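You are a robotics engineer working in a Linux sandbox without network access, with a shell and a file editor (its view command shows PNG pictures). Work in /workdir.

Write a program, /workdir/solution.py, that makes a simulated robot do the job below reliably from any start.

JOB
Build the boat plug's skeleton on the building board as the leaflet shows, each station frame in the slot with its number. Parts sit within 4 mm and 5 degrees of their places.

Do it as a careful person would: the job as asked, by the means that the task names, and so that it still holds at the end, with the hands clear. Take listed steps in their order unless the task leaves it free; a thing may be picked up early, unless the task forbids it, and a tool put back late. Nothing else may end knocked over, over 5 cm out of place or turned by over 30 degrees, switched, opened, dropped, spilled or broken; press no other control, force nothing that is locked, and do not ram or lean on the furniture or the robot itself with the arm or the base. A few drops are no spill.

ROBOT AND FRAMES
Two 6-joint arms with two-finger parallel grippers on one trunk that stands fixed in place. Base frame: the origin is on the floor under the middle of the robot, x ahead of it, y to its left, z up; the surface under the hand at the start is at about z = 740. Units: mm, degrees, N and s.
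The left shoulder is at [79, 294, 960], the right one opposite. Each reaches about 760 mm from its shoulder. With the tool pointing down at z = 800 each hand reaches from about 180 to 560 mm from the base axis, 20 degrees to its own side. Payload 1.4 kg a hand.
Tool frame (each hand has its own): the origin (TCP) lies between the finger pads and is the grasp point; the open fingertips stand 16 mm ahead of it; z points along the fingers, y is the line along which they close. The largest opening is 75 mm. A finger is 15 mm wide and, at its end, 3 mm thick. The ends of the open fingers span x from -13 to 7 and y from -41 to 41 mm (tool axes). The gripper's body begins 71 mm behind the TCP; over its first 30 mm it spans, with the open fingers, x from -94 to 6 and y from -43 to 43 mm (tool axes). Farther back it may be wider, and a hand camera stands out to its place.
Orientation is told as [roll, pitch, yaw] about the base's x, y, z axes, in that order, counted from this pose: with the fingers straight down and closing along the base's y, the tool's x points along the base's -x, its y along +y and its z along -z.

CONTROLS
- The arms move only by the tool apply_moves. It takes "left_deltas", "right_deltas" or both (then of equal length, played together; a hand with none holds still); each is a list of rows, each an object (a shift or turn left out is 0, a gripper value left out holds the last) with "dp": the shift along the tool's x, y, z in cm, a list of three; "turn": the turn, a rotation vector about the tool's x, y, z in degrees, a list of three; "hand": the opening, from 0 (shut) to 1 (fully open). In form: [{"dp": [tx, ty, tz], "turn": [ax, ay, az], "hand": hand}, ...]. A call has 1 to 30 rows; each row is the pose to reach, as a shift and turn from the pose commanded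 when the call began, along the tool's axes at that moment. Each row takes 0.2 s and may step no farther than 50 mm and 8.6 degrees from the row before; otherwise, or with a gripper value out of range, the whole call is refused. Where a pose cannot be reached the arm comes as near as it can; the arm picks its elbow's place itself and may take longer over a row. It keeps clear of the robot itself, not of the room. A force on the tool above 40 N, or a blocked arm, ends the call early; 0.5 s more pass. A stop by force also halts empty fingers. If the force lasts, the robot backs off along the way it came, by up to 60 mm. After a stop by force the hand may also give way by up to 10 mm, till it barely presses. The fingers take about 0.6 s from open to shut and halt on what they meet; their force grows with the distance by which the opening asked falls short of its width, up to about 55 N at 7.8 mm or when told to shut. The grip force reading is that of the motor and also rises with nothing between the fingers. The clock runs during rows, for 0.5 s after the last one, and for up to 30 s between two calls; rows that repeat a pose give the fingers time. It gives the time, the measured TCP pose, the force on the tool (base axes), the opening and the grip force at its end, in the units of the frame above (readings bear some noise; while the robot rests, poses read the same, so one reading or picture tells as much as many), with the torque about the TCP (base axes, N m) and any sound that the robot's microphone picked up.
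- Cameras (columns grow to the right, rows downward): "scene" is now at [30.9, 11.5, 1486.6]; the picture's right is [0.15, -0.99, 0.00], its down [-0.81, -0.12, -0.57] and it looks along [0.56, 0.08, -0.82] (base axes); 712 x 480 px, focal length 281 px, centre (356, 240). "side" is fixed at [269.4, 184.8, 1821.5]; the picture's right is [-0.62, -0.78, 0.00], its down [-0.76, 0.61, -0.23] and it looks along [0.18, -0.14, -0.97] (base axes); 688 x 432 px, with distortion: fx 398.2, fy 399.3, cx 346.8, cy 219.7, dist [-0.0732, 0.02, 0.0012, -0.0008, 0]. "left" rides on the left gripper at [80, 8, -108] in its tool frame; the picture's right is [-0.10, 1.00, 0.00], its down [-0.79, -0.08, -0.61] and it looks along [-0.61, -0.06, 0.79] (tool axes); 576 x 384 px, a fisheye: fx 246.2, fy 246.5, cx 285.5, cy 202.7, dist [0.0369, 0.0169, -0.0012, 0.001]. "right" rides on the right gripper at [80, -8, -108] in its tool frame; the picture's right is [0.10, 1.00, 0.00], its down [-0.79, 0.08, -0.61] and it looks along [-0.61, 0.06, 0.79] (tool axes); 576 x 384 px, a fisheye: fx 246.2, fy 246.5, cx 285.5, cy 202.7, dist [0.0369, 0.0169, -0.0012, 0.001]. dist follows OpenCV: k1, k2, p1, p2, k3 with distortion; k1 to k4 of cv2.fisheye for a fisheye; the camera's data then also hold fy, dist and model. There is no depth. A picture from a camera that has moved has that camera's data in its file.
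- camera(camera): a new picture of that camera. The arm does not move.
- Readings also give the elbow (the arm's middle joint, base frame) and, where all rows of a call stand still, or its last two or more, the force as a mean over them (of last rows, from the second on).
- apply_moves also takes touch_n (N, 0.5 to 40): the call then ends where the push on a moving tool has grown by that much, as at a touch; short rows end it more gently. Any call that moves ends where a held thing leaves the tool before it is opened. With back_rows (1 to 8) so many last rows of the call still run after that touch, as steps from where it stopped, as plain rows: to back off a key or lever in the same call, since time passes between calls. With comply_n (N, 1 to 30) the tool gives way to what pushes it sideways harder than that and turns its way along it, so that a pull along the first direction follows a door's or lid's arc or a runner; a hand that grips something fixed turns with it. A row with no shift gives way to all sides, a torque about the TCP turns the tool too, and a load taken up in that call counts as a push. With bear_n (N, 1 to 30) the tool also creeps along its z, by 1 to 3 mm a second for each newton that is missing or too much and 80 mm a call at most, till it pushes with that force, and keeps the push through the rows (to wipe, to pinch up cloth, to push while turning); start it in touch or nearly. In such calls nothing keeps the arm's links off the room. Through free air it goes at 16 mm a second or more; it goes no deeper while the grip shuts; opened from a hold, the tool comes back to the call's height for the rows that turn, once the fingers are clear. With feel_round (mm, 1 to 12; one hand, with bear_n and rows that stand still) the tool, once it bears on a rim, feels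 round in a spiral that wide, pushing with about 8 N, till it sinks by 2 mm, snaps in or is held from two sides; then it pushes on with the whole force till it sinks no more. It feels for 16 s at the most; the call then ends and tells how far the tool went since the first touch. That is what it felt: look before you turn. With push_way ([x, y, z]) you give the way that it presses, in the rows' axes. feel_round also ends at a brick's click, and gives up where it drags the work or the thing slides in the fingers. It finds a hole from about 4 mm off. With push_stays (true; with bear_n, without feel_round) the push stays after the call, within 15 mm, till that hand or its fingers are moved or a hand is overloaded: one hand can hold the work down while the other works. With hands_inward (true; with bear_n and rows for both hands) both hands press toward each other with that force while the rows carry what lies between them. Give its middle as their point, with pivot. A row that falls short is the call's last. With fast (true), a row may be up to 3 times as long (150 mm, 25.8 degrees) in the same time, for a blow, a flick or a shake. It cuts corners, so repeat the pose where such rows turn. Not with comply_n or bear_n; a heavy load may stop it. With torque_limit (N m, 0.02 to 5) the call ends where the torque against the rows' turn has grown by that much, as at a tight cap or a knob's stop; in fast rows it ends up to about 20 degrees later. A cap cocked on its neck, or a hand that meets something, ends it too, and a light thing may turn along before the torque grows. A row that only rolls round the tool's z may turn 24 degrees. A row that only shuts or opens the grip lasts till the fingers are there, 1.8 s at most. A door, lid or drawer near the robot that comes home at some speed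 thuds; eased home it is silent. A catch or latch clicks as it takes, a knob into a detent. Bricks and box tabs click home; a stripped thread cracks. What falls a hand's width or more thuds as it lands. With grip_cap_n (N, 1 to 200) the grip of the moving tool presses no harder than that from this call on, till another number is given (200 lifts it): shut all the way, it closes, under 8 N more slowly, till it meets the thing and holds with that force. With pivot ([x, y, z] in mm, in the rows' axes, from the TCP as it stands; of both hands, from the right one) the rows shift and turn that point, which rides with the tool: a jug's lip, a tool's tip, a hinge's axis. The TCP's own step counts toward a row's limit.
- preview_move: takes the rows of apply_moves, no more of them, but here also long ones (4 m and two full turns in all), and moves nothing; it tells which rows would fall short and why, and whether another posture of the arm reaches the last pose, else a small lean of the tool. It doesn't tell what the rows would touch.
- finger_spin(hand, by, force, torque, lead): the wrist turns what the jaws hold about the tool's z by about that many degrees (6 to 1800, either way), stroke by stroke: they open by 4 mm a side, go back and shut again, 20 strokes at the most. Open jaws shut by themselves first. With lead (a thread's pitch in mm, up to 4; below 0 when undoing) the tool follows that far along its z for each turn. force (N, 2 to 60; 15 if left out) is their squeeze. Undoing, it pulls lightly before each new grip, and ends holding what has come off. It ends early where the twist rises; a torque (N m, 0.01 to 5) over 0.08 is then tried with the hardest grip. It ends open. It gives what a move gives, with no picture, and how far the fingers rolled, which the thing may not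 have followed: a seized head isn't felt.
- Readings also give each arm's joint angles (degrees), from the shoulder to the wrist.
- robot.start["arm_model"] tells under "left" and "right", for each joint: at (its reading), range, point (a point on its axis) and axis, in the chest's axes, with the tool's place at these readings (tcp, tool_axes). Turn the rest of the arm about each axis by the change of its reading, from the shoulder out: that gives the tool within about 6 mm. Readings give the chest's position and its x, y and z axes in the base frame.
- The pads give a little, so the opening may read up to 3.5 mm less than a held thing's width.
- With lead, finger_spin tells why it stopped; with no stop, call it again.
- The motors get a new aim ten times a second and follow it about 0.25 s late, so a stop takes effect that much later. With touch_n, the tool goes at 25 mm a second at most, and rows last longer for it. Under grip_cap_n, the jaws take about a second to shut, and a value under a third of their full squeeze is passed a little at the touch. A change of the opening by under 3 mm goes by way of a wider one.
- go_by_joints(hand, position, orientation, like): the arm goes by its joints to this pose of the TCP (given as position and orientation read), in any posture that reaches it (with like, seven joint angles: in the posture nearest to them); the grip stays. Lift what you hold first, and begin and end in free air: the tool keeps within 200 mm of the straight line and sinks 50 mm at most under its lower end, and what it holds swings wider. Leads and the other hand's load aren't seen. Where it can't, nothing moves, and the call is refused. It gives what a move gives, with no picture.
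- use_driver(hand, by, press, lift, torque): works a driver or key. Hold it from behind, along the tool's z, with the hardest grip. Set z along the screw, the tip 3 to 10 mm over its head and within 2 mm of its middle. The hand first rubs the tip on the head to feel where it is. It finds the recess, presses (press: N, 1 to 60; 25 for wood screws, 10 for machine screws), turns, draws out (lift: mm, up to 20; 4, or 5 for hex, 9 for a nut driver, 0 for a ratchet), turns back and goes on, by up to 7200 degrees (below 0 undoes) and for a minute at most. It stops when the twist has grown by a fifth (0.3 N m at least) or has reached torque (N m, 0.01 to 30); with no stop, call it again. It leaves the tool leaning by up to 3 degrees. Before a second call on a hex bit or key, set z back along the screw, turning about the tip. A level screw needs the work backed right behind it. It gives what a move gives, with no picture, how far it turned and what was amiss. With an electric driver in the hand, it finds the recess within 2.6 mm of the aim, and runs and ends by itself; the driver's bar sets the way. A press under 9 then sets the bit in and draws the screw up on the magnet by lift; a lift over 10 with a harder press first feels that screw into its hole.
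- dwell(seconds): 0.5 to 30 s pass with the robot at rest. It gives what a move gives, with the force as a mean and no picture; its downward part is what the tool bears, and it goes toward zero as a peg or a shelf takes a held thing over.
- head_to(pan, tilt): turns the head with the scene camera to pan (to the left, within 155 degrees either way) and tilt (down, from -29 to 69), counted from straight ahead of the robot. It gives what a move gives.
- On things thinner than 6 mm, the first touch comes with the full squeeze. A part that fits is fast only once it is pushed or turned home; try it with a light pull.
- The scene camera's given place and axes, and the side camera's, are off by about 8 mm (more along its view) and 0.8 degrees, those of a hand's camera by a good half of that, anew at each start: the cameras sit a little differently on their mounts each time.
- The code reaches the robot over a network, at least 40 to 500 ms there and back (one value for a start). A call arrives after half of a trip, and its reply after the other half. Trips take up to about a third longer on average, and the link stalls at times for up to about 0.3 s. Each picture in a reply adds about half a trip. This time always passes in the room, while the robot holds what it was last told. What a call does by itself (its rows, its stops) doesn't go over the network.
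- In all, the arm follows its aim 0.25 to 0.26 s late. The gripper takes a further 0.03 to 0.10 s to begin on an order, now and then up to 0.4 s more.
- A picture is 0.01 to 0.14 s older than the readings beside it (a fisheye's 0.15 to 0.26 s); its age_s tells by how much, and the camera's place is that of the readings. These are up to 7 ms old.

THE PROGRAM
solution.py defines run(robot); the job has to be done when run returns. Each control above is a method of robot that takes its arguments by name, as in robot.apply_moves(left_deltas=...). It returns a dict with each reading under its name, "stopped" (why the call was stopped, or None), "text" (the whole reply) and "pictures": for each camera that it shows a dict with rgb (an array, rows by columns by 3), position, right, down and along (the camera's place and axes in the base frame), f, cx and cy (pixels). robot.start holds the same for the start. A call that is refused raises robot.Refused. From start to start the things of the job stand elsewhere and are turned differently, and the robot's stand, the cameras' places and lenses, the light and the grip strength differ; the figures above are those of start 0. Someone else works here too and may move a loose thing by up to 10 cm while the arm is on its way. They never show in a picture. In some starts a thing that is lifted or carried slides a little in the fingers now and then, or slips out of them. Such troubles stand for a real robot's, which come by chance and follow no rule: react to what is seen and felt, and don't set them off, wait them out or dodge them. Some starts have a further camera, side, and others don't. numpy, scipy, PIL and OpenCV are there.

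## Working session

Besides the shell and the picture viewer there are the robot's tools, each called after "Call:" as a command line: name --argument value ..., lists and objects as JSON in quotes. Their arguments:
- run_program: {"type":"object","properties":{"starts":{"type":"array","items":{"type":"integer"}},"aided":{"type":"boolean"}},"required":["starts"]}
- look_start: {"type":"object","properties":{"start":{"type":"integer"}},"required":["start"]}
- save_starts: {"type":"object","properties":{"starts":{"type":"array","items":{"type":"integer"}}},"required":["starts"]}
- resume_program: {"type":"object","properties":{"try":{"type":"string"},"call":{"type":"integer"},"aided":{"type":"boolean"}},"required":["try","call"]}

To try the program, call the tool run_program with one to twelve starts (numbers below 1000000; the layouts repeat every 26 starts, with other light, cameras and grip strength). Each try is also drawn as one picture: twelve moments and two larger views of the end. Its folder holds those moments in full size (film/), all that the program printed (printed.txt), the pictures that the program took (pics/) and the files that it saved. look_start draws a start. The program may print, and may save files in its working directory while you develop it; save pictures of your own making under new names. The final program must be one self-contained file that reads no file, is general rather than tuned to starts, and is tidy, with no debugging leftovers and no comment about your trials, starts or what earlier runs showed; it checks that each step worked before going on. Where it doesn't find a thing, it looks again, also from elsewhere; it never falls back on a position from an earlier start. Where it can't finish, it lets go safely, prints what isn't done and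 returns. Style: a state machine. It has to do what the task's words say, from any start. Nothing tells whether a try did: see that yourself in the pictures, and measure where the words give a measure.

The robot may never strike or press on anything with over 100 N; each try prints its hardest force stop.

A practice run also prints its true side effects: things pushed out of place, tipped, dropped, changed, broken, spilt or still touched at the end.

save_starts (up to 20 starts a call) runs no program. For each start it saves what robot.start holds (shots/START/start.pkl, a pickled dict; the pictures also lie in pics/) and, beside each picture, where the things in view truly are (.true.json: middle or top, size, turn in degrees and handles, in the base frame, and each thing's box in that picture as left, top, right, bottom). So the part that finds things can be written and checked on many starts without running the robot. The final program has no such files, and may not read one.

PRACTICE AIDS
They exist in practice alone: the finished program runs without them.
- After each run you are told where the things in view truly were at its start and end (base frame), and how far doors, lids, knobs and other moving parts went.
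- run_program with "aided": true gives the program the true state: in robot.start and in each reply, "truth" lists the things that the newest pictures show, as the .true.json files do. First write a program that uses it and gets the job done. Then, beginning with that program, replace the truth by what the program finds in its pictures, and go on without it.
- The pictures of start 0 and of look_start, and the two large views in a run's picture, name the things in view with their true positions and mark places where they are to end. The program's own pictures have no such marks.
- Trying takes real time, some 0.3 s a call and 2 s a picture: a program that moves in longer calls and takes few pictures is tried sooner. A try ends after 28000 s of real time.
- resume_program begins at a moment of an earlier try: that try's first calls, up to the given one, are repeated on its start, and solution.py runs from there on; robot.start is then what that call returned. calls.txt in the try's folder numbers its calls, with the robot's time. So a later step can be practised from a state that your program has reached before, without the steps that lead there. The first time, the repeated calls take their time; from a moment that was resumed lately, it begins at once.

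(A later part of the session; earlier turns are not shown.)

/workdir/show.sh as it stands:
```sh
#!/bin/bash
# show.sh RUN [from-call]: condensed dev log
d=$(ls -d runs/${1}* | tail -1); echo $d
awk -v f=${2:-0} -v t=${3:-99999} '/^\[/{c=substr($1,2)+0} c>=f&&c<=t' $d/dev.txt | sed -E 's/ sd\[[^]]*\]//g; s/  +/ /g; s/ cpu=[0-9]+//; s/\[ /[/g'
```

```bash
cd /workdir; cat src/f_find.py; cat dev.py; cat xd.py xd1.py; cat rp.py
```

```text
# ---------------------------------------------------------------------------
# Finding things on the table by colour and silhouette
# ---------------------------------------------------------------------------

CELL = 2.0
GRID_CORNER, GRID_SIZE = np.array([-20.0, -800.0]), (500, 800)
GRID = np.dstack([np.moveaxis(np.indices(GRID_SIZE), 0, -1) * CELL + GRID_CORNER, np.full(GRID_SIZE, TABLE)])
HUES = {"wood": (-7, 32, 0.14), "mahogany": (-23.5, -9, 0.22), "red": (-50, -23.5, 0.22),
        "green": (88, 150, 0.17), "blue": (165, 205, 0.25)}


def coloured(tones, colour):
    """Where tones, counted from those of the table, are of a colour. Wood is either pine or brown."""
    light, warm, green = np.moveaxis(tones, -1, 0)
    low, high, least = HUES.get(colour, HUES["wood"])
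    hue = (np.degrees(np.arctan2(green, warm)) + 90) % 360 - 90
    least = np.where(light > 0.25, 0.6 * least, least - 0.1 * np.minimum(light, 0))
    mask = (np.hypot(warm, green) > least) & (hue > low) & (hue < high)
    return mask if colour in HUES else mask & ((warm - 2.5 * green > 0.34) == (colour == "brown"))


def murky(tones):
    """Where tones are too dark and grey to tell anything: the robot's own body, or deep shadow."""
    return (tones[..., 0] < -0.6) & (np.linalg.norm(tones[..., 1:], axis=-1) < 0.25)


def cells(points):
    index = np.round((points[..., :2] - GRID_CORNER) / CELL).astype(int)
    return np.clip(index[..., 0], 0, GRID_SIZE[0] - 1), np.clip(index[..., 1], 0, GRID_SIZE[1] - 1)


def grown(image, radius):
    return cv2.dilate(image, np.ones((2 * int(radius / CELL) + 1,) * 2, np.uint8))


def resting(shape, x, y, yaw):
    """The pose of a shape that stands on the table with its middle over (x, y)."""
    middle = rot([0, 0, yaw]) @ shape.middle
    return pose((x - middle[0], y - middle[1], TABLE), (0, 0, yaw))


def put_down(shape, T):
    """The pose nearest to T in which the shape stands on the table."""
    return resting(shape, *carry(T, shape.middle)[:2], yaw_of(T))


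def half_turned(shape, T, axis=UP):
    return T @ pose(shape.middle, 180 * axis) @ pose(-shape.middle)


class TopView:
    """A picture redrawn on the plane of the table, without the known things in it."""

    def __init__(self, picture, camera, known=()):
        self.eye = camera[:3, 3]
        points = carry(inv(camera), GRID)
        self.tones = cv2.remap(picture.tones, picture.project(points).astype(np.float32), None, cv2.INTER_LINEAR)
        hidden = np.zeros(GRID_SIZE, np.uint8)
        for shape, T in known:
            self.paint(hidden, shape, T)
        self.seen = picture.shows(points, 2) & (grown(hidden, 4) == 0)
        sample = self.tones[self.seen & (np.abs(GRID[..., 0] - 470) < 230) & (np.abs(GRID[..., 1]) < 580)]
        self.table_tones = np.log(COLOURS["table"]) @ TONES
        if len(sample) > 100:
            sample = sample[sample[:, 0] > np.percentile(sample[:, 0], 75) - 0.7]
            self.table_tones = np.median(sample[sample[:, 1] < np.percentile(sample[:, 1], 70)], 0)
        self.tones -= self.table_tones
        self.seen &= ~murky(self.tones)

    def paint(self, mask, shape, T, corner=(0, 0)):
        V = carry(T, shape.vertices)
        spots = self.eye + (V - self.eye) * (self.eye[2] - TABLE) / np.maximum(self.eye[2] - V[:, 2:], 10)
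        spots = np.round(8 * ((spots[:, :2] - GRID_CORNER) / CELL - corner)[:, ::-1]).astype(np.int32)
        facing = ((shape.anchors - carry(inv(T), self.eye)) * shape.normals).sum(1) < 0
        for triangle in spots[shape.triangles[facing[shape.triangles[:, 3]], :3]]:
            cv2.fillConvexPoly(mask, triangle, 1, shift=3)
        return mask

    def near_edge(self, start):
        """The x at which the table ends, going toward the robot from `start`; at most 80 mm from there."""
        profile = np.median(self.tones[:, np.abs(GRID[0, :, 1]) < 500], 1)
        change, x = np.linalg.norm((profile[6:] - profile[:-6]) * (1, 2, 2), axis=1), GRID[3:-3, 0, 0]
        edges = x[(change > 0.25) & (x < start) & (x > start - 80)]
        return edges.max() if len(edges) else start - 15

    def blobs(self, colour, least):
        mask = (self.seen & coloured(self.tones, colour)).astype(np.uint8)
        mask = cv2.morphologyEx(mask, cv2.MORPH_CLOSE, np.ones((3, 3), np.uint8))
        count, labels, stats, _ = cv2.connectedComponentsWithStats(mask)
        return [np.argwhere(labels == n) for n in range(1, count) if stats[n, 4] * CELL ** 2 >= least]

    def candidates(self, shape, colour, most=4):
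        """Poses of the shape on the table that explain a blob of its colour: (overlap, pose), best first."""
        span = shape.high - shape.low
        size = np.sort(span)
        found = []
        for blob in self.blobs(colour, 0.3 * size[0] * size[2] * min(1, 20 / size[0])):
            middle = blob.mean(0)
            spreads, axes = np.linalg.eigh(np.cov(blob.T))
            if not 0.06 * size[2] < CELL * math.sqrt(spreads[1]) < size[2]:
                continue
            corner = np.maximum(blob.min(0) - int(size[2] / 3), 0)
            seen = self.seen[tuple(slice(a, b) for a, b in zip(corner, blob.max(0) + int(size[2] / 3)))]
            wanted = np.zeros(seen.shape, bool)
            wanted[tuple((blob - corner).T)] = True
            lengthwise = math.degrees(math.atan2(axes[1, 1], axes[0, 1]))
            for turn in range(0, 360, 180 if size[2] > 250 else 20):
                yaw = lengthwise + turn - 90 * (span[1] > span[0])
                spot = GRID_CORNER + CELL * middle
                spot += (self.eye[:2] - spot) * span[2] / 2 / (self.eye[2] - TABLE)
                for _ in range(3):
                    T = resting(shape, *spot, yaw)
                    drawn = (self.paint(np.zeros(seen.shape, np.uint8), shape, T, corner) > 0) & (seen | wanted)
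                    if not drawn.any():
                        break
                    spot = spot + 0.85 * CELL * (middle - corner - np.argwhere(drawn).mean(0))
                found.append(((drawn & wanted).sum() / (drawn | wanted).sum(), T))
        return [f for f in sorted(found, key=lambda f: -f[0])[:most] if f[0] > 0.35]


class Traces:
    """A view's vote on where a lost part is: for its colour where nothing known has it, against other colours."""

    def __init__(self, view, colour, things):
        self.picture, self.back = view.picture, inv(view.camera)
        rows, columns = np.indices(self.picture.rgb.shape[:2])[:, ::2, ::2]
        rays = self.picture.rays(np.stack([columns, rows], -1))
        scene = [(shape, self.back @ T) for shape, T in things] + view.foreground()
        depth, expected = cast(rays.reshape(-1, 3), scene, self.back[:3, 2])
        self.depth, expected = depth.reshape(rows.shape), expected.reshape(rays.shape) - np.log(COLOURS["table"]) @ TONES
        printed = (self.depth < 1e5) & (np.linalg.norm(expected[..., 1:], axis=-1) < 0.15)
        known = cv2.dilate((coloured(expected, colour) | printed).astype(np.uint8), np.ones((3, 3), np.uint8))
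        tones = cv2.GaussianBlur(self.picture.tones, (0, 0), 0.8)[::2, ::2] - view.top_view(things).table_tones
        self.votes = np.where(coloured(tones, colour), 1.0 - known, murky(tones) - 1.0) * self.picture.shows(rays, 2)

    def at(self, points):
        """The votes at points in the camera; none where a known thing stands before them."""
        column, row = np.moveaxis(np.round(self.picture.project(points) / 2).astype(int), -1, 0)
        pixel = np.clip(row, 0, self.votes.shape[0] - 1), np.clip(column, 0, self.votes.shape[1] - 1)
        return self.votes[pixel] * (np.linalg.norm(points, axis=-1) < self.depth[pixel] + 6) * (points[..., 2] > 10)

    def support(self, shape, poses):
        """The votes within the shape's silhouette, at each of the poses."""
        points, normals = shape.patches()
        poses = self.back @ poses
        points, normals = carry(poses, points), normals @ np.swapaxes(poses[:, :3, :3], 1, 2)
        return (self.at(points) * np.maximum(-(unit(points) * normals).sum(-1), 0)).mean(1)


def likely_poses(shape, traces, low, high):
    """Poses, in any attitude, that get the most votes within a box: random tries, bettered by shrinking steps."""
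    random = np.random.default_rng(0)

    def placed(middles, turns):
        poses = pose(np.clip(middles, low, high), turns) @ pose(-shape.middle)
        lowest = (poses[:, 2, :3] @ shape.vertices.T).min(1) + poses[:, 2, 3]
        return shifted(poses, UP * np.maximum(TABLE - lowest, 0)[:, None])

    def votes(poses):
        return sum(trace.support(shape, poses) for trace in traces)

    spots = random.uniform(low, high, (200000, 3))
    spots = spots[np.argsort(-sum(trace.at(carry(trace.back, spots)) for trace in traces))[:200]]
    turns = (about(2, random.uniform(0, 360, 4000)) @ Rotation.from_rotvec(random.normal(0, 0.25, (4000, 3))).as_matrix()
             @ random.choice(Rotation.create_group("O").as_matrix(), 4000))
    poses = placed(random.choice(spots, 4000), turns)
    merits, size = votes(poses), np.linalg.norm(shape.high - shape.low)
    for step, count in zip(np.geomspace(0.25, 0.02, 36), np.geomspace(120, 16, 36).astype(int)):
        poses = poses[np.argsort(-merits)[:count]]
        steps = random.normal(0, step, (12, count, 6)) * (random.random((12, count, 6)) < 0.5)
        steps[0] = 0
        tries = poses @ pose(shape.middle + 0.4 * size * steps[..., :3],
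                             Rotation.from_rotvec(1.5 * steps[..., 3:].reshape(-1, 3)).as_matrix().reshape(12, count, 3, 3))
        tries = placed(tries[..., :3, 3].reshape(-1, 3), tries[..., :3, :3].reshape(-1, 3, 3))
        merits = votes(tries).reshape(12, count)
        poses, merits = tries.reshape(12, count, 4, 4)[merits.argmax(0), np.arange(count)], merits.max(0)
    return [poses[n] for n in np.argsort(-merits) if merits[n] > max(0.7 * merits.max(), 0.03)]


def table_spread(T, shift, yaw, lift=0.3, tilt=0.3):
    """The spread, along T's own axes, of a thing that rests on something level."""
    axes = np.kron(np.eye(2), T[:3, :3].T)
    return axes @ spread_of(shift, shift, lift, tilt, tilt, yaw) @ axes.T


def spread_at(spread, T):
    """The spread of a frame, told for the pose T that rides in it."""
    J = np.array([between(T, nudged(np.eye(4), 0.01 * e) @ T) for e in np.eye(6)]).T / 0.01
    return J @ spread @ J.T


def levelled(T, height=TABLE):
    return pose((T[0, 3], T[1, 3], height), (0, 0, yaw_of(T)))




# ============================ DEV ONLY ============================
import pickle, io, base64, time, zlib
np.set_printoptions(precision=2, suppress=True, linewidth=220)
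_D = dict(calls=0, pics=0, t0=time.time(), log=[], builder=None, stop=None, fits=[])
def _globals(b):
    g = {k: v for k, v in globals().items() if isinstance(v, Shape) or (isinstance(v, type) and v.__module__ == Builder.__module__)}
    g.update({f'F{k}': f for k, f in enumerate(FRAMES)})
    return g
def snapshot(b):
    names = {id(v): k for k, v in _globals(b).items()}
    names[id(b.link)] = 'link'
    names.update({id(p.grips): f'grips{k}' for k, p in enumerate(b.bench.parts)})
    names.update({id(p.spare_grips): f'spare{k}' for k, p in enumerate(b.bench.parts)})
    class P(pickle.Pickler):
        def persistent_id(s, o): return names.get(id(o))
    f = io.BytesIO(); P(f).dump(b); return f.getvalue()
def restore(blob, link):
    g = _globals(None); g['link'] = link
    fresh = make_parts()
    g.update({f'grips{k}': p.grips for k, p in enumerate(fresh)})
    g.update({f'spare{k}': p.spare_grips for k, p in enumerate(fresh)})
    class U(pickle.Unpickler):
        def persistent_load(s, k): return g[k]
    b = U(io.BytesIO(blob)).load()
    for p, q in zip(b.bench.parts, fresh):
        p.colour = q.colour
        for k, v in vars(q).items():
            if not hasattr(p, k): setattr(p, k, copy.copy(v) if isinstance(v, list) else v)
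    for k, v in dict(leads=[], reviewed=True, moves=0).items():
        if not hasattr(b, k): setattr(b, k, v)
    for st in b.bench.steps:
        if isinstance(st.base, Part): st.base = b.bench.steps[10]
    for a in b.arms.values():
        if not hasattr(a, 'grip'): a.grip = b.plan.grip if b.plan else None
    if link is not None: link.arms = list(b.arms.values())
    return b
_out = io.StringIO()
def say(*a): print("   ", *a, file=_out)
_print = print
def print(*a, **k):
    if 'file' not in k: _print(*a, file=_out); _print(f"[{_D['calls']}]", *a)
    else: _print(*a, **k)
_call = Link.call
def call(self, control, **k):
    try: r = _call(self, control, **k)
    except Setback as e:
        _D['calls'] += 'refused' not in str(e); say('STOPPED', e); raise
    _D['calls'] += 1
    if control == 'camera':
        _D['pics'] += 1
        d = r['pictures'][k['camera']]
        _D['log'].append(dict(call=_D['calls'], cam=k['camera'], pic={a: b for a, b in d.items() if a != 'rgb'}, read={a: b for a, b in self.readings.items() if a not in ('pictures', 'text', 'arm_model')}, truth=r.get('truth'), snap=snapshot(_D['builder']) if _D['builder'] else None))
        cv2.imwrite(f"p{_D['calls']:04d}.png", np.asarray(d['rgb'])[..., ::-1])
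    return r
Link.call = call
_settle = Arm.settle
def settle(self, postures, *a, **k):
    r = _settle(self, postures, *a, **k)
    say('settle', self.hand, 'dq', self.posture - postures[-1], 'd', self.tool[:3, 3] - self.calibration.tool(postures[-1])[:3, 3], 'F', self.link.readings[self.hand + '_ft_force'])
    return r
Arm.settle = settle
def _wrap(cls, name, after):
    f = getattr(cls, name)
    def w(self, *a, **k):
        n = len(_D['fits']); r = f(self, *a, **k); after(self, a, r, _D['fits'][n:]); return r
    w.__name__ = name
    setattr(cls, name, w)
_fit = Fit.__init__
def fit_init(self, *a, **k):
    _fit(self, *a, **k); _D['fits'].append((self.score, self.count, self.step, np.sqrt(np.diag(self.cov))))
Fit.__init__ = fit_init
def _fs(F, n=2): return ' | '.join(f'{s:.2f}/{c} {st} sd{sd}' for s, c, st, sd in F[:n])
_wrap(HandView, 'sight_board', lambda s, a, r, F: say(f"p{_D['calls']} board", _fs(F)))
_wrap(HandView, 'sight_fingers', lambda s, a, r, F: say(f"p{_D['calls']} fingers", _fs(F)))
_wrap(HandView, 'sight_load', lambda s, a, r, F: say(f"p{_D['calls']} load", _fs(F)))
_wrap(HandView, 'confirm', lambda s, a, r, F: say(f"p{_D['calls']} confirm", a[0].name, _fs(F)))
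_wrap(HandView, 'read_rack', lambda s, a, r, F: say(f"p{_D['calls']} rack", r, np.array([f[0] for f in F[1 + len(F) // 2:]]).reshape(3, -1).tolist().__repr__()[:0], np.array([f[0] for f in F[1 + len(F) // 2:]]).reshape(3, -1).round(2).tolist()))
_wrap(View, 'find', lambda s, a, r, F: say(f"p{_D['calls']} find missing", [p.name for p in r], [round(f[0], 2) for f in F][:30]))
_wrap(HandView, 'sight_seated', lambda s, a, r, F: say(f"p{_D['calls']} seated", a[0].name, _fs(F)))
_wrap(Builder, 'look_at_seat', lambda s, a, r, F: say('>>>> at', between(r[1], r[0]), 'F', s.link.readings[s.arm.hand + '_ft_force']))
def _true_board(bench):
    x, y = bench.board[:2, 3]
    return np.array([440 + 50 * round((x - 440) / 50), 50 * round(y / 50), 740.])
def _true_of(bench, link, part, T, tr):
    W = bench.board; c = carry(inv(W) @ T, part.shape.middle)
    f5 = _D.setdefault('W', _true_board(bench))
    t = min(tr, key=lambda t: np.linalg.norm(t['centre'] - f5 - c))
    return f"TRUTH {t['name'][:8]} est-true {(c - (t['centre'] - f5)).round(1)} tilt {t['tilt']} {tilt_of(T):.1f} yaw {(yaw_of(inv(W) @ T) - t['yaw'] - 90 + 90) % 180 - 90:.1f}"
def _truth(s, a, r, F):
    tr = _D['log'][-1]['truth']
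    if tr and s.arm.load: say(_true_of(s.bench, s.arm.link, s.arm.load, s.camera @ s.arm.held, tr), 'w', s.arm.width)
_wrap(HandView, 'sight_load', _truth)
def _truth2(s, a, r, F):
    tr = _D['log'][-1]['truth']
    say(f"p{_D['calls']} side", _fs(F), _true_of(s.bench, s.arm.link, s.neighbour.load, r, tr) if tr and r is not None else '')
_wrap(HandView, 'sight_neighbours_load', _truth2)
_wrap(Arm, 'outlook', lambda s, a, r, F: say('outlook', _desc(s.calibration.tool(r)) if r is not None else None))
_wrap(Builder, 'inspect', lambda s, a, r, F: say('>>>> FINAL', s.plan.part.name, between(s.bench.board @ s.bench.place([t for t in s.bench.steps if t.filled is s.plan.part][0]), s.plan.part.pose)))
def _desc(T):
    e = Rotation.from_matrix(T[:3, :3] @ DOWN).as_euler('xyz', degrees=True); return f'{T[:3, 3].round().astype(int)}{e.round().astype(int)}'
def _plan(s, a, r, F):
    p = s.plan
    if r == s.approach: say('plan', p.part.name, p.hand, round(p.cost, 1), 'final' if p.final else 'PASS ' + _desc(p.target @ p.next_grip.hold) if p.next_grip else 'RELAY', _desc(p.part.pose @ p.grip.entry), _desc(p.target @ p.grip.hold))
_wrap(Builder, 'choose', _plan)
def _replan(s, a, p, F):
    if p: say('replan', p.hand, round(p.cost, 1), 'final' if p.final else 'PASS' if p.next_grip else 'RELAY', _desc(p.target @ p.grip.hold))
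_wrap(Builder, 'replan', _replan)
def _pin(s, a, r, F):
    tr = _D['log'][-1]['truth']
    say('PINPOINT', a[0].name, len(a[2]), len(F), 'best', np.sort(np.array([f[0] for f in F]).reshape(-1, 3, len(a[1]))[:, 2].mean(1))[::-1][:4], None if r is None else (carry(r, a[0].shape.middle), r[2, :3], _true_of(s, None, a[0], r, tr) if tr else ''))
_wrap(Bench, 'pinpoint', _pin)
_wrap(Bench, 'likely_poses', lambda s, a, r, F: say('likely', a[0].name, len(r), [(carry(T, a[0].shape.middle), T[2, :3]) for T in r[:1]]))
class Halt(BaseException): pass
def _state(name):
    f = getattr(Builder, name)
    def w(self):
        print(f"[{_D['calls']}] t={self.link.readings['t']:.0f} {name} {self.plan.part.name if self.plan else ''} cpu={time.process_time() - _D['cpu']:.0f} real={time.time() - _D['t0']:.0f}", file=_out)
        _D['snaps'][_D['calls'], name] = snapshot(self); _D['fits'].clear()
        if _D['stop'] and _D['stop'](self, name): raise Halt
        return f(self)
    w.__name__ = name
    setattr(Builder, name, w)
def run(robot):
    _D.update(calls=0, pics=0, t0=time.time(), cpu=time.process_time(), log=[], snaps={})
    try:
        if RESUME:
            _D['calls'] = RESUME[0]
            b = restore(zlib.decompress(base64.b64decode(RESUME[2])), Link(robot))
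        else: b = Builder(robot)
        _D['builder'] = b
        b.run(getattr(b, RESUME[1]) if RESUME else b.begin)
    except Halt: pass
    finally:
        pickle.dump((_D['log'], _D['snaps']), open('log.pkl', 'wb'))
        open('dev.txt', 'w').write(_out.getvalue())
        print('calls', _D['calls'], 'pics', _D['pics'], 'real', round(time.time() - _D['t0']))

MOST_SETBACKS = 9
_carry = Builder.carry
def _dropping_carry(self):
    if 'drops' not in _D:
        rng = _D['rng'] = np.random.default_rng(int(abs(sum(self.bench.board[:2, 3])) * 1000) + SEED)
        _D['drops'] = [] if RESUME else list(rng.choice(DROPPABLE, DROP_COUNT, replace=False))
        print('DROPS', _D['drops'])
    plan, arm = self.plan, self.arm
    if plan.part.name in _D['drops']:
        _D['drops'].remove(plan.part.name)
        posture = arm.calibration.joints(shifted(plan.target, UP * (plan.part.depth + 12)) @ arm.hold)[0]
        P = arm.route(posture, self.bench.obstacles(), None, self.bench.board[0, 3] - LANES)
        k = max(1, int(_D['rng'].uniform(0, 0.92) ** 2 * len(P)))
        if k > 8: arm.play(P[:k - 8])
        P = P[max(k - 8, 0):k + 2]; k = min(k, 8)
        steps = [between(forward(arm.side, arm.aim), T) for T in forward(arm.side, np.array(P))]
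        rows = [{"dp": (s[:3] / 10).tolist(), "turn": s[3:].tolist()} for s in steps]
        rows[k - 1]['hand'] = min(1., (arm.width + 6) / 75)
        self.link.call('apply_moves', **{arm.hand + '_deltas': rows}); arm.aim = P[-1]
        arm.set_opening(0)
        raise Setback(f'DROPPED {plan.part.name} left the tool')
    return _carry(self)
Builder.carry = _dropping_carry
SEED, DROP_COUNT = 1, 3
DROPPABLE = ['bow block', 'stern block', 'frame 1', 'frame 2', 'frame 3', 'frame 4', 'frame 5', 'frame 6', 'stringer', 'keel batten', 'rudder', 'fin']
from lib2 import *
import io
_src=open('/workdir/dev.py').read()
exec(_src[_src.index('def _globals'):_src.index('_out = io')])
_logs={}
def logof(run):
    d=sorted(glob.glob(f'/workdir/runs/{run}'))[-1]
    if d not in _logs: _logs[d]=pickle.load(open(d+'/log.pkl','rb'))
    return d,_logs[d]
class Fake:
    def __init__(s,e,d): s.readings=e['read']; s.e,s.d=e,d
    def picture(s,cam): return Picture(dict(s.e['pic'],rgb=cv2.imread(f"{s.d}/p{s.e['call']:04d}.png")[...,::-1].copy()))
_mp=make_parts; make_parts=functools.lru_cache(None)(_mp)
def load(run,call):
    d,(log,_)=logof(run); e=[e for e in log if e['call']==call][0]
    b=restore(e['snap'],Fake(e,d))
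    if not hasattr(b,'watcher'): b.watcher=[a for a in b.arms.values() if a is not b.arm][0]
    return b
def view(run,call):
    b=load(run,call); cam=b.link.e['cam']
    return b,(HeadView(b.bench,b.link) if cam=='scene' else b.view() if cam==b.arm.hand else HandView(b.bench,b.watcher,b.arm))
def calls(run): return [(e['call'],e['cam']) for e in logof(run)[1][0]]
FITS=[]
_fi=Fit.__init__
def _f(self,*a,**k): _fi(self,*a,**k); FITS.append(self)
Fit.__init__=_f
def crop(pic,fit,sc=3,pad=25,outs=None):
    px=fit.outline.pixels(fit.pose); im=draw(pic,outs or [(fit.outline,fit.pose)],sc,False)
    lo=np.maximum(px.min(0)-pad,0)*sc; hi=(px.max(0)+pad)*sc
    im=im[int(lo[1]):int(hi[1]),int(lo[0]):int(hi[0])]
    return im[::-1,::-1] if pic.fisheye else im
def sd(f): return np.sqrt(np.diag(f.cov))
```

```bash
cd /workdir; ./show.sh 030_start43 190 | cut -c1-200 | head -120
```

```text
runs/030_start43
[191] t=430 grasp frame 3 real=611
 settle right dq [0.01 -0.17 0.46 0.01 0.13 -0.09] d [-2.62 0.22 -0.98] F [2.3, -0.7, -1.3]
 p196 load 0.64/241 [-0.01 -0.13 0.04 -0.34 0.02 -0.1 ]
 TRUTH third st est-true [-0.6 -0.2 -0.5] tilt 0 0.7 yaw -0.2 w 11.6
[196] t=441 carry frame 3 real=622
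 STOPPED stopped in row 1 (right hand): the held thing left the tool
Setback: stopped in row 1 (right hand): the held thing left the tool.
[198] t=446 recover frame 3 real=628
[202] t=452 survey real=634
 p205 find missing [] [0.97, 0.97, 0.93, 0.97, 0.51, 0.97, 0.54]
[205] t=456 calibrate real=639
[205] t=456 read_racks real=639
[205] t=456 choose real=639
[205] t=456 search real=639
 p208 board 0.93/965 [-0.56 -0.28 -0.59 -0. 0.12 -0.07]
 p208 find missing [] []
 p210 board 0.97/267 [-1.29 -1.52 -2.06 -0.18 0.24 -0.06]
 p210 find missing [] []
 p212 board 0.95/474 [-1.88 -1.2 -2.53 -0.15 0.31 -0.05]
 p212 find missing [] []
 p214 board 0.94/421 [-1.32 1.84 0.47 0.24 0.13 0.07]
 p214 find missing [] []
 p218 board 0.87/1006 [-0.67 1.07 -1.38 0.14 0.12 0. ]
 p218 find missing [] []
 p220 board 0.90/328 [0.24 1.79 -1.68 0.17 0.11 0.14]
 p220 find missing [] []
 p222 board 0.90/534 [-3.43 0.45 -2.67 0.15 0.34 -0.13]
 p222 find missing [] []
 p224 board 0.86/536 [-1.41 -1.03 0.3 -0.16 0.15 -0.03]
 p224 find missing [] []
 likely frame 3 16 [(array([355.21, -396.98, 780.92]), array([-0.01, 0.09, 1. ]))]
[224] t=496 choose real=696
[224] t=496 examine real=696
 p229 board 0.92/208 [-2.56 0.45 -0.97 -0.06 0.11 0.24]
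 p231 board 0.93/339 [-2.63 -0.04 -1.28 -0.1 0.23 0.2 ]
 p234 board 0.92/441 [1.48 -2.99 -3.32 -0.45 -0.01 -0.16]
 p237 board 0.98/62 [-2.31 0.31 -0.95 -0.02 0.23 0.17]
 likely frame 3 16 [(array([354.04, -392.43, 782.52]), array([-0.02, 0.08, 1. ]))]
 PINPOINT frame 3 17 144 best [0.86 0.86 0.86 0.86] (array([354.05, -394.25, 781.62]), array([0., 0., 1.]), 'TRUTH third st est-true [-1.2 0. 1.6] tilt 0 0.3 yaw 0.2')
[237] t=531 choose real=738
[237] t=531 review real=738
 p239 board 0.92/945 [-1.14 0.9 -0.08 0.13 0.15 0.03]
 p239 seated bow block 0.95/58 [0.16 0.08 -0.34 0.12 0.52 0.16]
 p239 seated stern block 0.95/41 [0.02 0.54 0.16 0.42 0.43 0.5 ]
 p239 seated frame 1 0.89/98 [0.13 0.28 0.35 0.32 -0.05 -0.01]
 p239 seated frame 2 0.89/129 [-0.02 0.11 0.07 -0.16 0.19 0.15]
[239] t=546 choose real=749
 plan frame 3 right 7.3 final [339 -394 791][0 -20 -2] [482 23 809][0 -20 1]
[239] t=546 approach frame 3 real=749
 p242 board 0.92/469 [0.93 -2.01 -1.84 -0.25 0.03 -0.15]
 p242 confirm frame 3 0.79/106 [0.13 -0.48 0. -0.17 -0.04 -0.02]
[242] t=552 grasp frame 3 real=754
 settle right dq [0.05 -0.1 -0.14 0.07 -0.09 -0.11] d [1.09 0.09 0.9 ] F [-0.8, 0.6, 0.0]
 p247 load 0.66/170 [0.15 -0.02 0.23 -0.1 0.14 0.1 ]
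 TRUTH third st est-true [-0.7 -0.8 -0.1] tilt 1 0.4 yaw 0.1 w 11.6
[247] t=562 carry frame 3 real=764
[250] t=572 watch frame 3 real=777
 outlook [516 248 871][-10 -27 -80]
[252] t=579 align frame 3 real=788
 p253 board 0.88/1455 [0.02 1.64 1.24 0.24 -0.06 0.07]
 p253 load 0.62/201 [-0. -0.2 0.04 -0.06 0.04 -0.15]
 TRUTH third st est-true [-0.8 -0.6 -2.1] tilt 0 0.6 yaw 0.1 w 11.6
 p254 board 0.89/593 [-0.54 -1.68 1.39 -0.28 0.06 -0.05]
 p254 side 0.88/67 [0.7 -0.4 0.91 -0.09 -0.39 -0.04] TRUTH third st est-true [-0.4 -0.9 -1.2] tilt 0 0.8 yaw 0.0
 >>>> at [0.84 -4.38 28.91 -0.67 -0.35 -0.97] F [-0.8, 0.2, -0.2]
 settle right dq [0.04 0.06 -0.36 0.14 0.01 0.04] d [0.51 0.93 1.16] F [-3.5, -2.2, -0.1]
[255] t=584 insert frame 3 real=798
 p257 board 0.87/1416 [-0.28 0.06 -1.07 0.02 0.24 -0.09]
 p257 load 0.61/184 [0.14 0.48 0.23 0.19 0.01 0.01]
 TRUTH third st est-true [-0.8 -0.1 -0.2] tilt 0 0.2 yaw 0.1 w 11.6
 p258 board 0.87/601 [0.05 0.08 -0.09 -0.01 0.01 -0.02]
 p258 side 0.72/46 [-0.01 0.02 -0.69 0.13 0.06 0.02] TRUTH third st est-true [-0.7 -0.2 -0.9] tilt 0 0.1 yaw 0.1
 >>>> at [-0.67 -0.17 -0.78 0.06 -0.11 0.09] F [-2.9, -3.3, 4.9]
[258] t=588 release frame 3 real=809
[260] t=593 inspect frame 3 real=813
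 p261 board 0.89/607 [-0.07 -0.07 0.13 -0.02 0.02 -0.01]
 p261 seated frame 3 0.71/70 [-0.74 0.06 -0.59 0.32 0.07 -0.28]
 >>>> FINAL frame 3 [-0.74 0.06 -0.59 0.32 0.07 -0.28]
[261] t=593 survey frame 3 real=815
 p268 find missing [] [0.97, 0.97, 0.93, 0.97, 0.49, 0.98, 0.54]
[268] t=608 calibrate frame 3 real=828
[268] t=608 read_racks frame 3 real=828
[268] t=608 choose frame 3 real=828
 plan frame 4 left 5.1 final [489 391 800][0 -20 1] [494 -30 809][0 -20 1]
[268] t=608 approach frame 4 real=828
 p270 board 0.87/453 [-1.3 -0.45 -0.88 -0.03 0.11 -0.11]
 p270 confirm frame 4 0.64/142 [-0.18 -0.14 -0.43 0.13 -0.12 0.03]
[270] t=612 grasp frame 4 real=833
 settle left dq [-0.14 0.03 0.18 0.1 -0.07 -0.2 ] d [-1.82 0.54 -1.03] F [0.5, -0.6, -1.0]
 p275 load 0.68/253 [0.03 0.12 0.15 0.14 0.06 -0.13]
 TRUTH fourth s est-true [0.3 1. 0.3] tilt 0 0.4 yaw -0.2 w 11.6
[275] t=622 carry frame 4 real=844
[279] t=634 watch frame 4 real=861
 outlook [489 -230 867][17 -33 0]
[281] t=640 align frame 4 real=871
 p282 board 0.82/1563 [2.72 -0.92 1.82 -0.19 -0.44 0.21]
 p282 load 0.62/267 [-0.01 -0.02 0.06 -0.01 0.01 -0.04]
 TRUTH fourth s est-true [-0. 0.3 -2.1] tilt 1 0.8 yaw 0.2 w 11.6
 p283 board 0.89/807 [-1.1 1.29 -0.2 0.13 0.18 0.01]
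 p283 side 0.87/131 [0.12 0.24 1.6 0.03 -0.3 0.21] TRUTH fourth s est-true [-0.1 -0.5 -0.5] tilt 1 0.7 yaw 0.4
 >>>> at [-2.32 0.91 29.56 0.61 0.3 0.41] F [-0.1, 1.0, -0.2]
 settle left dq [-0.03 0.49 -1.6 0.8 -0.07 0.09] d [2.59 -2.03 3.06] F [-3.2, 2.7, -0.5]
 settle left dq [-0.03 -0.64 1.46 -1.14 -0.28 -0.09] d [-1.02 0.25 -0.97] F [-3.3, 1.6, -1.1]
[285] t=650 insert frame 4 real=887
 p287 board 0.81/1528 [-0.16 -0.25 -0.2 0.1 0.02 0.03]
 p287 load 0.65/265 [0.03 -0.22 0.1 0.01 -0. -0.26]
 TRUTH fourth s est-true [-0.5 0.1 -0.2] tilt 0 0.2 yaw -0.3 w 11.6
 p288 board 0.89/765 [0.36 0.05 0.09 -0.01 -0.02 -0.03]
 p288 side 0.85/121 [0.16 0.08 0.13 0.08 0.17 0.21] TRUTH fourth s est-true [-0.2 0.1 -0.1] tilt 0 0.3 yaw -0.1
 >>>> at [-0.45 -0.02 -0. -0.14 0.29 -0.13] F [-1.4, 1.0, 3.7]
[288] t=653 release frame 4 real=897
[290] t=659 inspect frame 4 real=901
 p291 board 0.89/775 [0.09 -0.06 -0.09 -0.01 0.01 -0.02]
 p291 seated frame 4 0.75/153 [-0.32 0.01 -0.01 -0.08 0.29 -0.14]
 >>>> FINAL frame 4 [-0.32 0.01 -0.01 -0.08 0.29 -0.14]
[291] t=659 survey frame 4 real=903
 p298 find missing [] [0.98, 0.97, 0.93, 0.99, 0.53, 0.98, 0.54]
[298] t=672 calibrate frame 4 real=914
[298] t=672 read_racks frame 4 real=914
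```

```bash
cd /workdir; grep -n "DROPPED\|Setback" runs/030_start43/dev.txt | cut -c1-150; awk '/DROPPED stringer/{f=1} f' runs/030_start43/dev.txt | sed -E 's/ sd\[[^]]*\]//g; s/  +/ /g; s/ cpu=[0-9]+//; s/\[ /[/g' | grep -v " board " | cut -c1-220 | head -70
```

```text
36:Setback: DROPPED bow block left the tool.
222:Setback: stopped in row 1 (right hand): the held thing left the tool.
381:Setback: DROPPED frame 6 left the tool.
480:Setback: DROPPED stringer left the tool.
513:Setback: the stringer is not to be made out.
546:Setback: the stringer is not to be made out.
579:Setback: the stringer is not to be made out.
612:Setback: the stringer is not to be made out.
645:Setback: the stringer is not to be made out.
678:Setback: the stringer is not to be made out.
Setback: DROPPED stringer left the tool.
[432] t=965 recover stringer real=1303
[434] t=968 survey real=1305
 p438 find missing [] [0.84, 0.93, 0.99, 0.53, 0.98, 0.53]
[438] t=975 calibrate real=1312
[438] t=975 read_racks real=1312
[438] t=975 choose real=1312
[438] t=975 search real=1312
 p441 find missing [] []
 p443 find missing [] []
 p445 find missing [] []
 p447 find missing [] []
 p451 find missing [] []
 p453 find missing [] []
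 p455 find missing [] []
 p457 find missing [] []
 likely stringer 16 [(array([352.93, 555.26, 890. ]), array([-0.4 , 0.63, -0.67]))]
[457] t=1015 choose real=1364
[457] t=1015 examine real=1364
 likely stringer 0 []
 PINPOINT stringer 1 24 best [0.02 0.01] None
Setback: the stringer is not to be made out.
[468] t=1048 recover real=1399
[470] t=1056 survey real=1403
 p473 find missing [] [0.84, 0.93, 0.98, 0.5, 0.98, 0.53]
[473] t=1060 calibrate real=1407
[473] t=1060 read_racks real=1407
[473] t=1060 choose real=1407
[473] t=1060 search real=1407
 p476 find missing [] []
 p478 find missing [] []
 p480 find missing [] []
 p482 find missing [] []
 p486 find missing [] []
 p488 find missing [] []
 p490 find missing [] []
 p492 find missing [] []
 likely stringer 16 [(array([352.07, 554.98, 890. ]), array([-0.3 , -0.63, 0.72]))]
[492] t=1100 choose real=1457
[492] t=1100 examine real=1457
 likely stringer 0 []
 PINPOINT stringer 1 24 best [0.02 0.02] None
Setback: the stringer is not to be made out.
[503] t=1131 recover real=1493
[505] t=1141 survey real=1499
 p508 find missing [] [0.84, 0.83, 0.81, 0.8, 0.8, 0.78, 0.78, 0.75, 0.77, 0.73, 0.76, 0.71, 0.74, 0.69, 0.73, 0.67, 0.71, 0.65, 0.7, 0.62, 0.68, 0.6, 0.66, 0.58, 0.65, 0.56, 0.63, 0.93, 0.98, 0.54]
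[508] t=1145 calibrate real=1504
[508] t=1145 read_racks real=1504
[508] t=1145 choose real=1504
[508] t=1145 search real=1504
 p511 find missing [] []
 p513 find missing [] []
 p515 find missing [] []
 p517 find missing [] []
 p521 find missing [] []
 p523 find missing [] []
 p525 find missing [] []
 p527 find missing [] []
 likely stringer 16 [(array([359.21, 555.26, 890. ]), array([-0.4 , 0.62, -0.67]))]
[527] t=1185 choose real=1559
[527] t=1185 examine real=1559
 likely stringer 0 []
 PINPOINT stringer 1 24 best [0.02 0.01] None
Setback: the stringer is not to be made out.
[538] t=1218 recover real=1598
[540] t=1228 survey real=1604
 p543 find missing [] [0.84, 0.83, 0.81, 0.8, 0.79, 0.77, 0.78, 0.76, 0.77, 0.74, 0.76, 0.71, 0.74, 0.69, 0.72, 0.67, 0.7, 0.65, 0.7, 0.62, 0.68, 0.6, 0.66, 0.59, 0.64, 0.56, 0.63, 0.93, 0.98, 0.53]
[543] t=1232 calibrate real=1610
[543] t=1232 read_racks real=1610
[543] t=1232 choose real=1610
```

```bash
cd /workdir; grep -n "DROPPED\|Setback" runs/030_start40/dev.txt | cut -c1-150; ./show.sh 030_start40 215 275 | grep -v " board " | cut -c1-200
```

```text
97:Setback: DROPPED frame 1 left the tool.
233:Setback: DROPPED frame 3 left the tool.
264:Setback: the right arm fell short.
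266:Setback: the right arm fell short.
598:Setback: the fingers missed the keel batten.
619:Setback: the keel batten is not where it was.
640:Setback: the keel batten is not where it was.
746:Setback: DROPPED rudder left the tool.
818:Setback: the rudder is not where it was.
888:Setback: the fin is not where it was.
runs/030_start40
[216] t=507 recover frame 3 real=724
[217] t=509 put_back frame 3 real=725
 p218 load 0.13/266 [-0.01 -0.54 -0.01 -0.43 -0.02 0.23] | 0.39/164 [-6.5 0.2 -13.77 0.57 10.02 -0.04]
 TRUTH third st est-true [1.3 -2.4 2.9] tilt 0 3.0 yaw -0.2 w 11.2
 replan right 19.3 RELAY [380 -473 827][0 -17 60]
[218] t=509 carry frame 3 real=734
[220] t=522 set_down frame 3 real=750
 p221 load 0.67/148 [-0.08 0.05 -0.02 0.03 0.02 0.04]
 TRUTH third st est-true [0.1 -0.1 0.8] tilt 3 0.8 yaw -0.3 w 11.1
 settle right dq [-0.08 -0.08 0.26 -0.24 0.25 0.05] d [-0.99 -0.87 -0.58] F [-0.7, 0.2, 0.5]
[223] t=529 release frame 3 real=759
[225] t=534 choose frame 3 real=763
[225] t=534 search frame 3 real=763
[225] t=534 choose frame 3 real=763
[225] t=534 review frame 3 real=763
 p228 seated bow block 0.91/42 [0.12 -0.13 -0.1 -0.32 -0.16 -0.07]
 p228 seated stern block 0.95/41 [0.04 0.21 -0.01 0.18 0.36 0.26]
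 p228 seated frame 1 0.91/94 [0.13 -0.04 0.42 0.42 -0.21 0.26]
 p228 seated frame 2 0.86/130 [-0.04 -0.08 0.11 -0.34 0.07 -0.03]
[228] t=538 choose frame 3 real=768
 plan frame 3 right 4.6 final [395 -448 781][0 -20 60] [533 -82 799][0 -20 0]
[228] t=538 approach frame 3 real=768
 p231 confirm frame 3 0.67/126 [-1.1 1.28 -0.13 0.26 -0.15 0.36]
[231] t=544 grasp frame 3 real=774
 settle right dq [0.15 0.03 0.14 -0.21 0.04 0.07] d [0.11 0.9 -0.67] F [-1.0, 0.4, 0.0]
 p236 load 0.63/259 [0.11 -0.09 0.23 -0.31 0.14 0.04]
 TRUTH third st est-true [1. -1.1 -0.1] tilt 0 0.3 yaw 0.4 w 11.4
[236] t=554 carry frame 3 real=786
Setback: the right arm fell short.
[239] t=564 recover frame 3 real=799
Setback: the right arm fell short.
[240] t=566 recover frame 3 real=802
[241] t=568 put_back frame 3 real=804
 p242 load 0.22/208 [0. -0.35 -0.06 0.64 -0.03 0.23] | 0.32/209 [-23.32 -0.19 -3.29 0.29 5.3 -0.15]
 TRUTH third st est-true [0.2 -0.8 1.7] tilt 7 6.4 yaw -0.5 w 11.2
 replan right 22.4 RELAY [398 -443 818][0 -27 60]
[242] t=568 carry frame 3 real=818
[245] t=587 set_down frame 3 real=837
 p246 load 0.65/218 [0.07 -0.14 0.07 -0.13 0. 0.07]
 TRUTH third st est-true [0.3 -1.5 0.5] tilt 1 1.9 yaw -0.3 w 11.2
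 settle right dq [0.26 0.17 -0.75 -0.98 -0.41 0.04] d [8.63 -1.22 2.16] F [0.7, -1.0, -0.6]
[248] t=594 release frame 3 real=846
[250] t=597 choose frame 3 real=849
[250] t=597 search frame 3 real=849
[250] t=597 choose frame 3 real=849
[250] t=597 review frame 3 real=849
 p253 seated bow block 0.93/42 [0.07 -0.01 -0.02 -0.26 0.01 0.11]
 p253 seated stern block 0.92/40 [-0.08 0.07 -0.08 -0.05 0.16 0.31]
 p253 seated frame 1 0.91/95 [0.19 -0.12 0.13 -0. -0.09 0.27]
 p253 seated frame 2 0.87/127 [-0.15 -0.38 0.2 -0.55 0.14 -0.01]
[253] t=602 choose frame 3 real=854
 plan frame 3 right 6.6 final [404 -447 791][0 -20 60] [533 -82 809][0 -20 0]
[253] t=602 approach frame 3 real=854
 p256 confirm frame 3 0.72/108 [1.88 0.64 -0.53 0.01 -0.29 -0.07]
[256] t=608 grasp frame 3 real=860
 settle right dq [-0.25 -0.58 1.62 -2.27 -0.58 -0.36] d [0.67 -0.29 -1.88] F [1.9, 0.3, -1.2]
 p261 load 0.55/248 [0.07 0.08 0.18 0.26 0.1 0.08]
 TRUTH third st est-true [-0.3 -2.1 0.1] tilt 2 2.4 yaw 0.1 w 11.5
[261] t=618 carry frame 3 real=875
[264] t=628 watch frame 3 real=889
 outlook [528 118 867][-16 -33 0]
[266] t=635 align frame 3 real=899
 p267 load 0.64/244 [0.04 0.4 0.15 0.24 0.07 0.07]
 TRUTH third st est-true [-0.2 0.1 -2.1] tilt 2 1.8 yaw -0.5 w 11.5
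 p268 side 0.70/141 [0.53 -0.58 1.16 -0.23 0.1 -0.14] TRUTH third st est-true [0.4 -0.3 -0.9] tilt 2 1.7 yaw -0.6
 >>>> at [1.53 -2.69 33.17 -0.53 -1.64 -0.62] F [-0.3, -0.5, 0.1]
 settle right dq [0.37 -2.01 3.41 -3. 0.82 -0.19] d [-0.29 0.81 2.81] F [-0.9, -0.5, -1.1]
[269] t=640 insert frame 3 real=911
 p271 load 0.63/231 [-0.17 0.34 0.09 0.04 0.01 0.07]
 TRUTH third st est-true [0.1 -0.3 -0.7] tilt 2 1.8 yaw 0.2 w 11.5
 p272 side 0.74/93 [0.32 -0.26 0.01 0.03 0.09 -0.02] TRUTH third st est-true [0.5 -0.6 -0.7] tilt 2 1.7 yaw 0.2
 >>>> at [0.67 -0.52 0.44 0.04 -1.71 0.15] F [-0.6, -0.8, 4.2]
[272] t=644 release frame 3 real=921
[274] t=650 inspect frame 3 real=926
 p275 seated frame 3 0.74/137 [0.38 -0.22 -0.6 0.62 0.57 0.08]
 >>>> FINAL frame 3 [0.38 -0.22 -0.6 0.62 0.57 0.08]
[275] t=650 survey frame 3 real=928
 p282 find missing ['keel batten', 'fin'] [0.98, 0.15, 0.07, 0.43, 0.37, 0.98, 0.66, 0.11, 0.05, 0.37, 0.36, 0.42, 0.35, 0.42, 0.33, 0.42, 0.3, 0.37, 0.3, 0.34, 0.27, 0.32, 0.26, 0.31, 0.24, 0.32, 0.2
 p284 find missing ['keel batten', 'fin'] [0.34, 0.35, 0.04, 0.05, 0.36, 0.38, 0.32, 0.35, 0.26, 0.33]
 p286 find missing ['keel batten', 'fin'] [0.43, 0.42, 0.09, 0.06, 0.43, 0.4, 0.42, 0.37, 0.37, 0.38, 0.36, 0.35, 0.35, 0.34, 0.39, 0.31, 0.36, 0.29, 0.34, 0.27, 0.42, 0.28, 0.3, 0.27, 0.31, 0.28, 0.4
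 p288 find missing ['keel batten', 'fin'] [0.33, 0.32, 0.31, 0.29, 0.36, 0.34, 0.3, 0.26, 0.36, 0.3]
```

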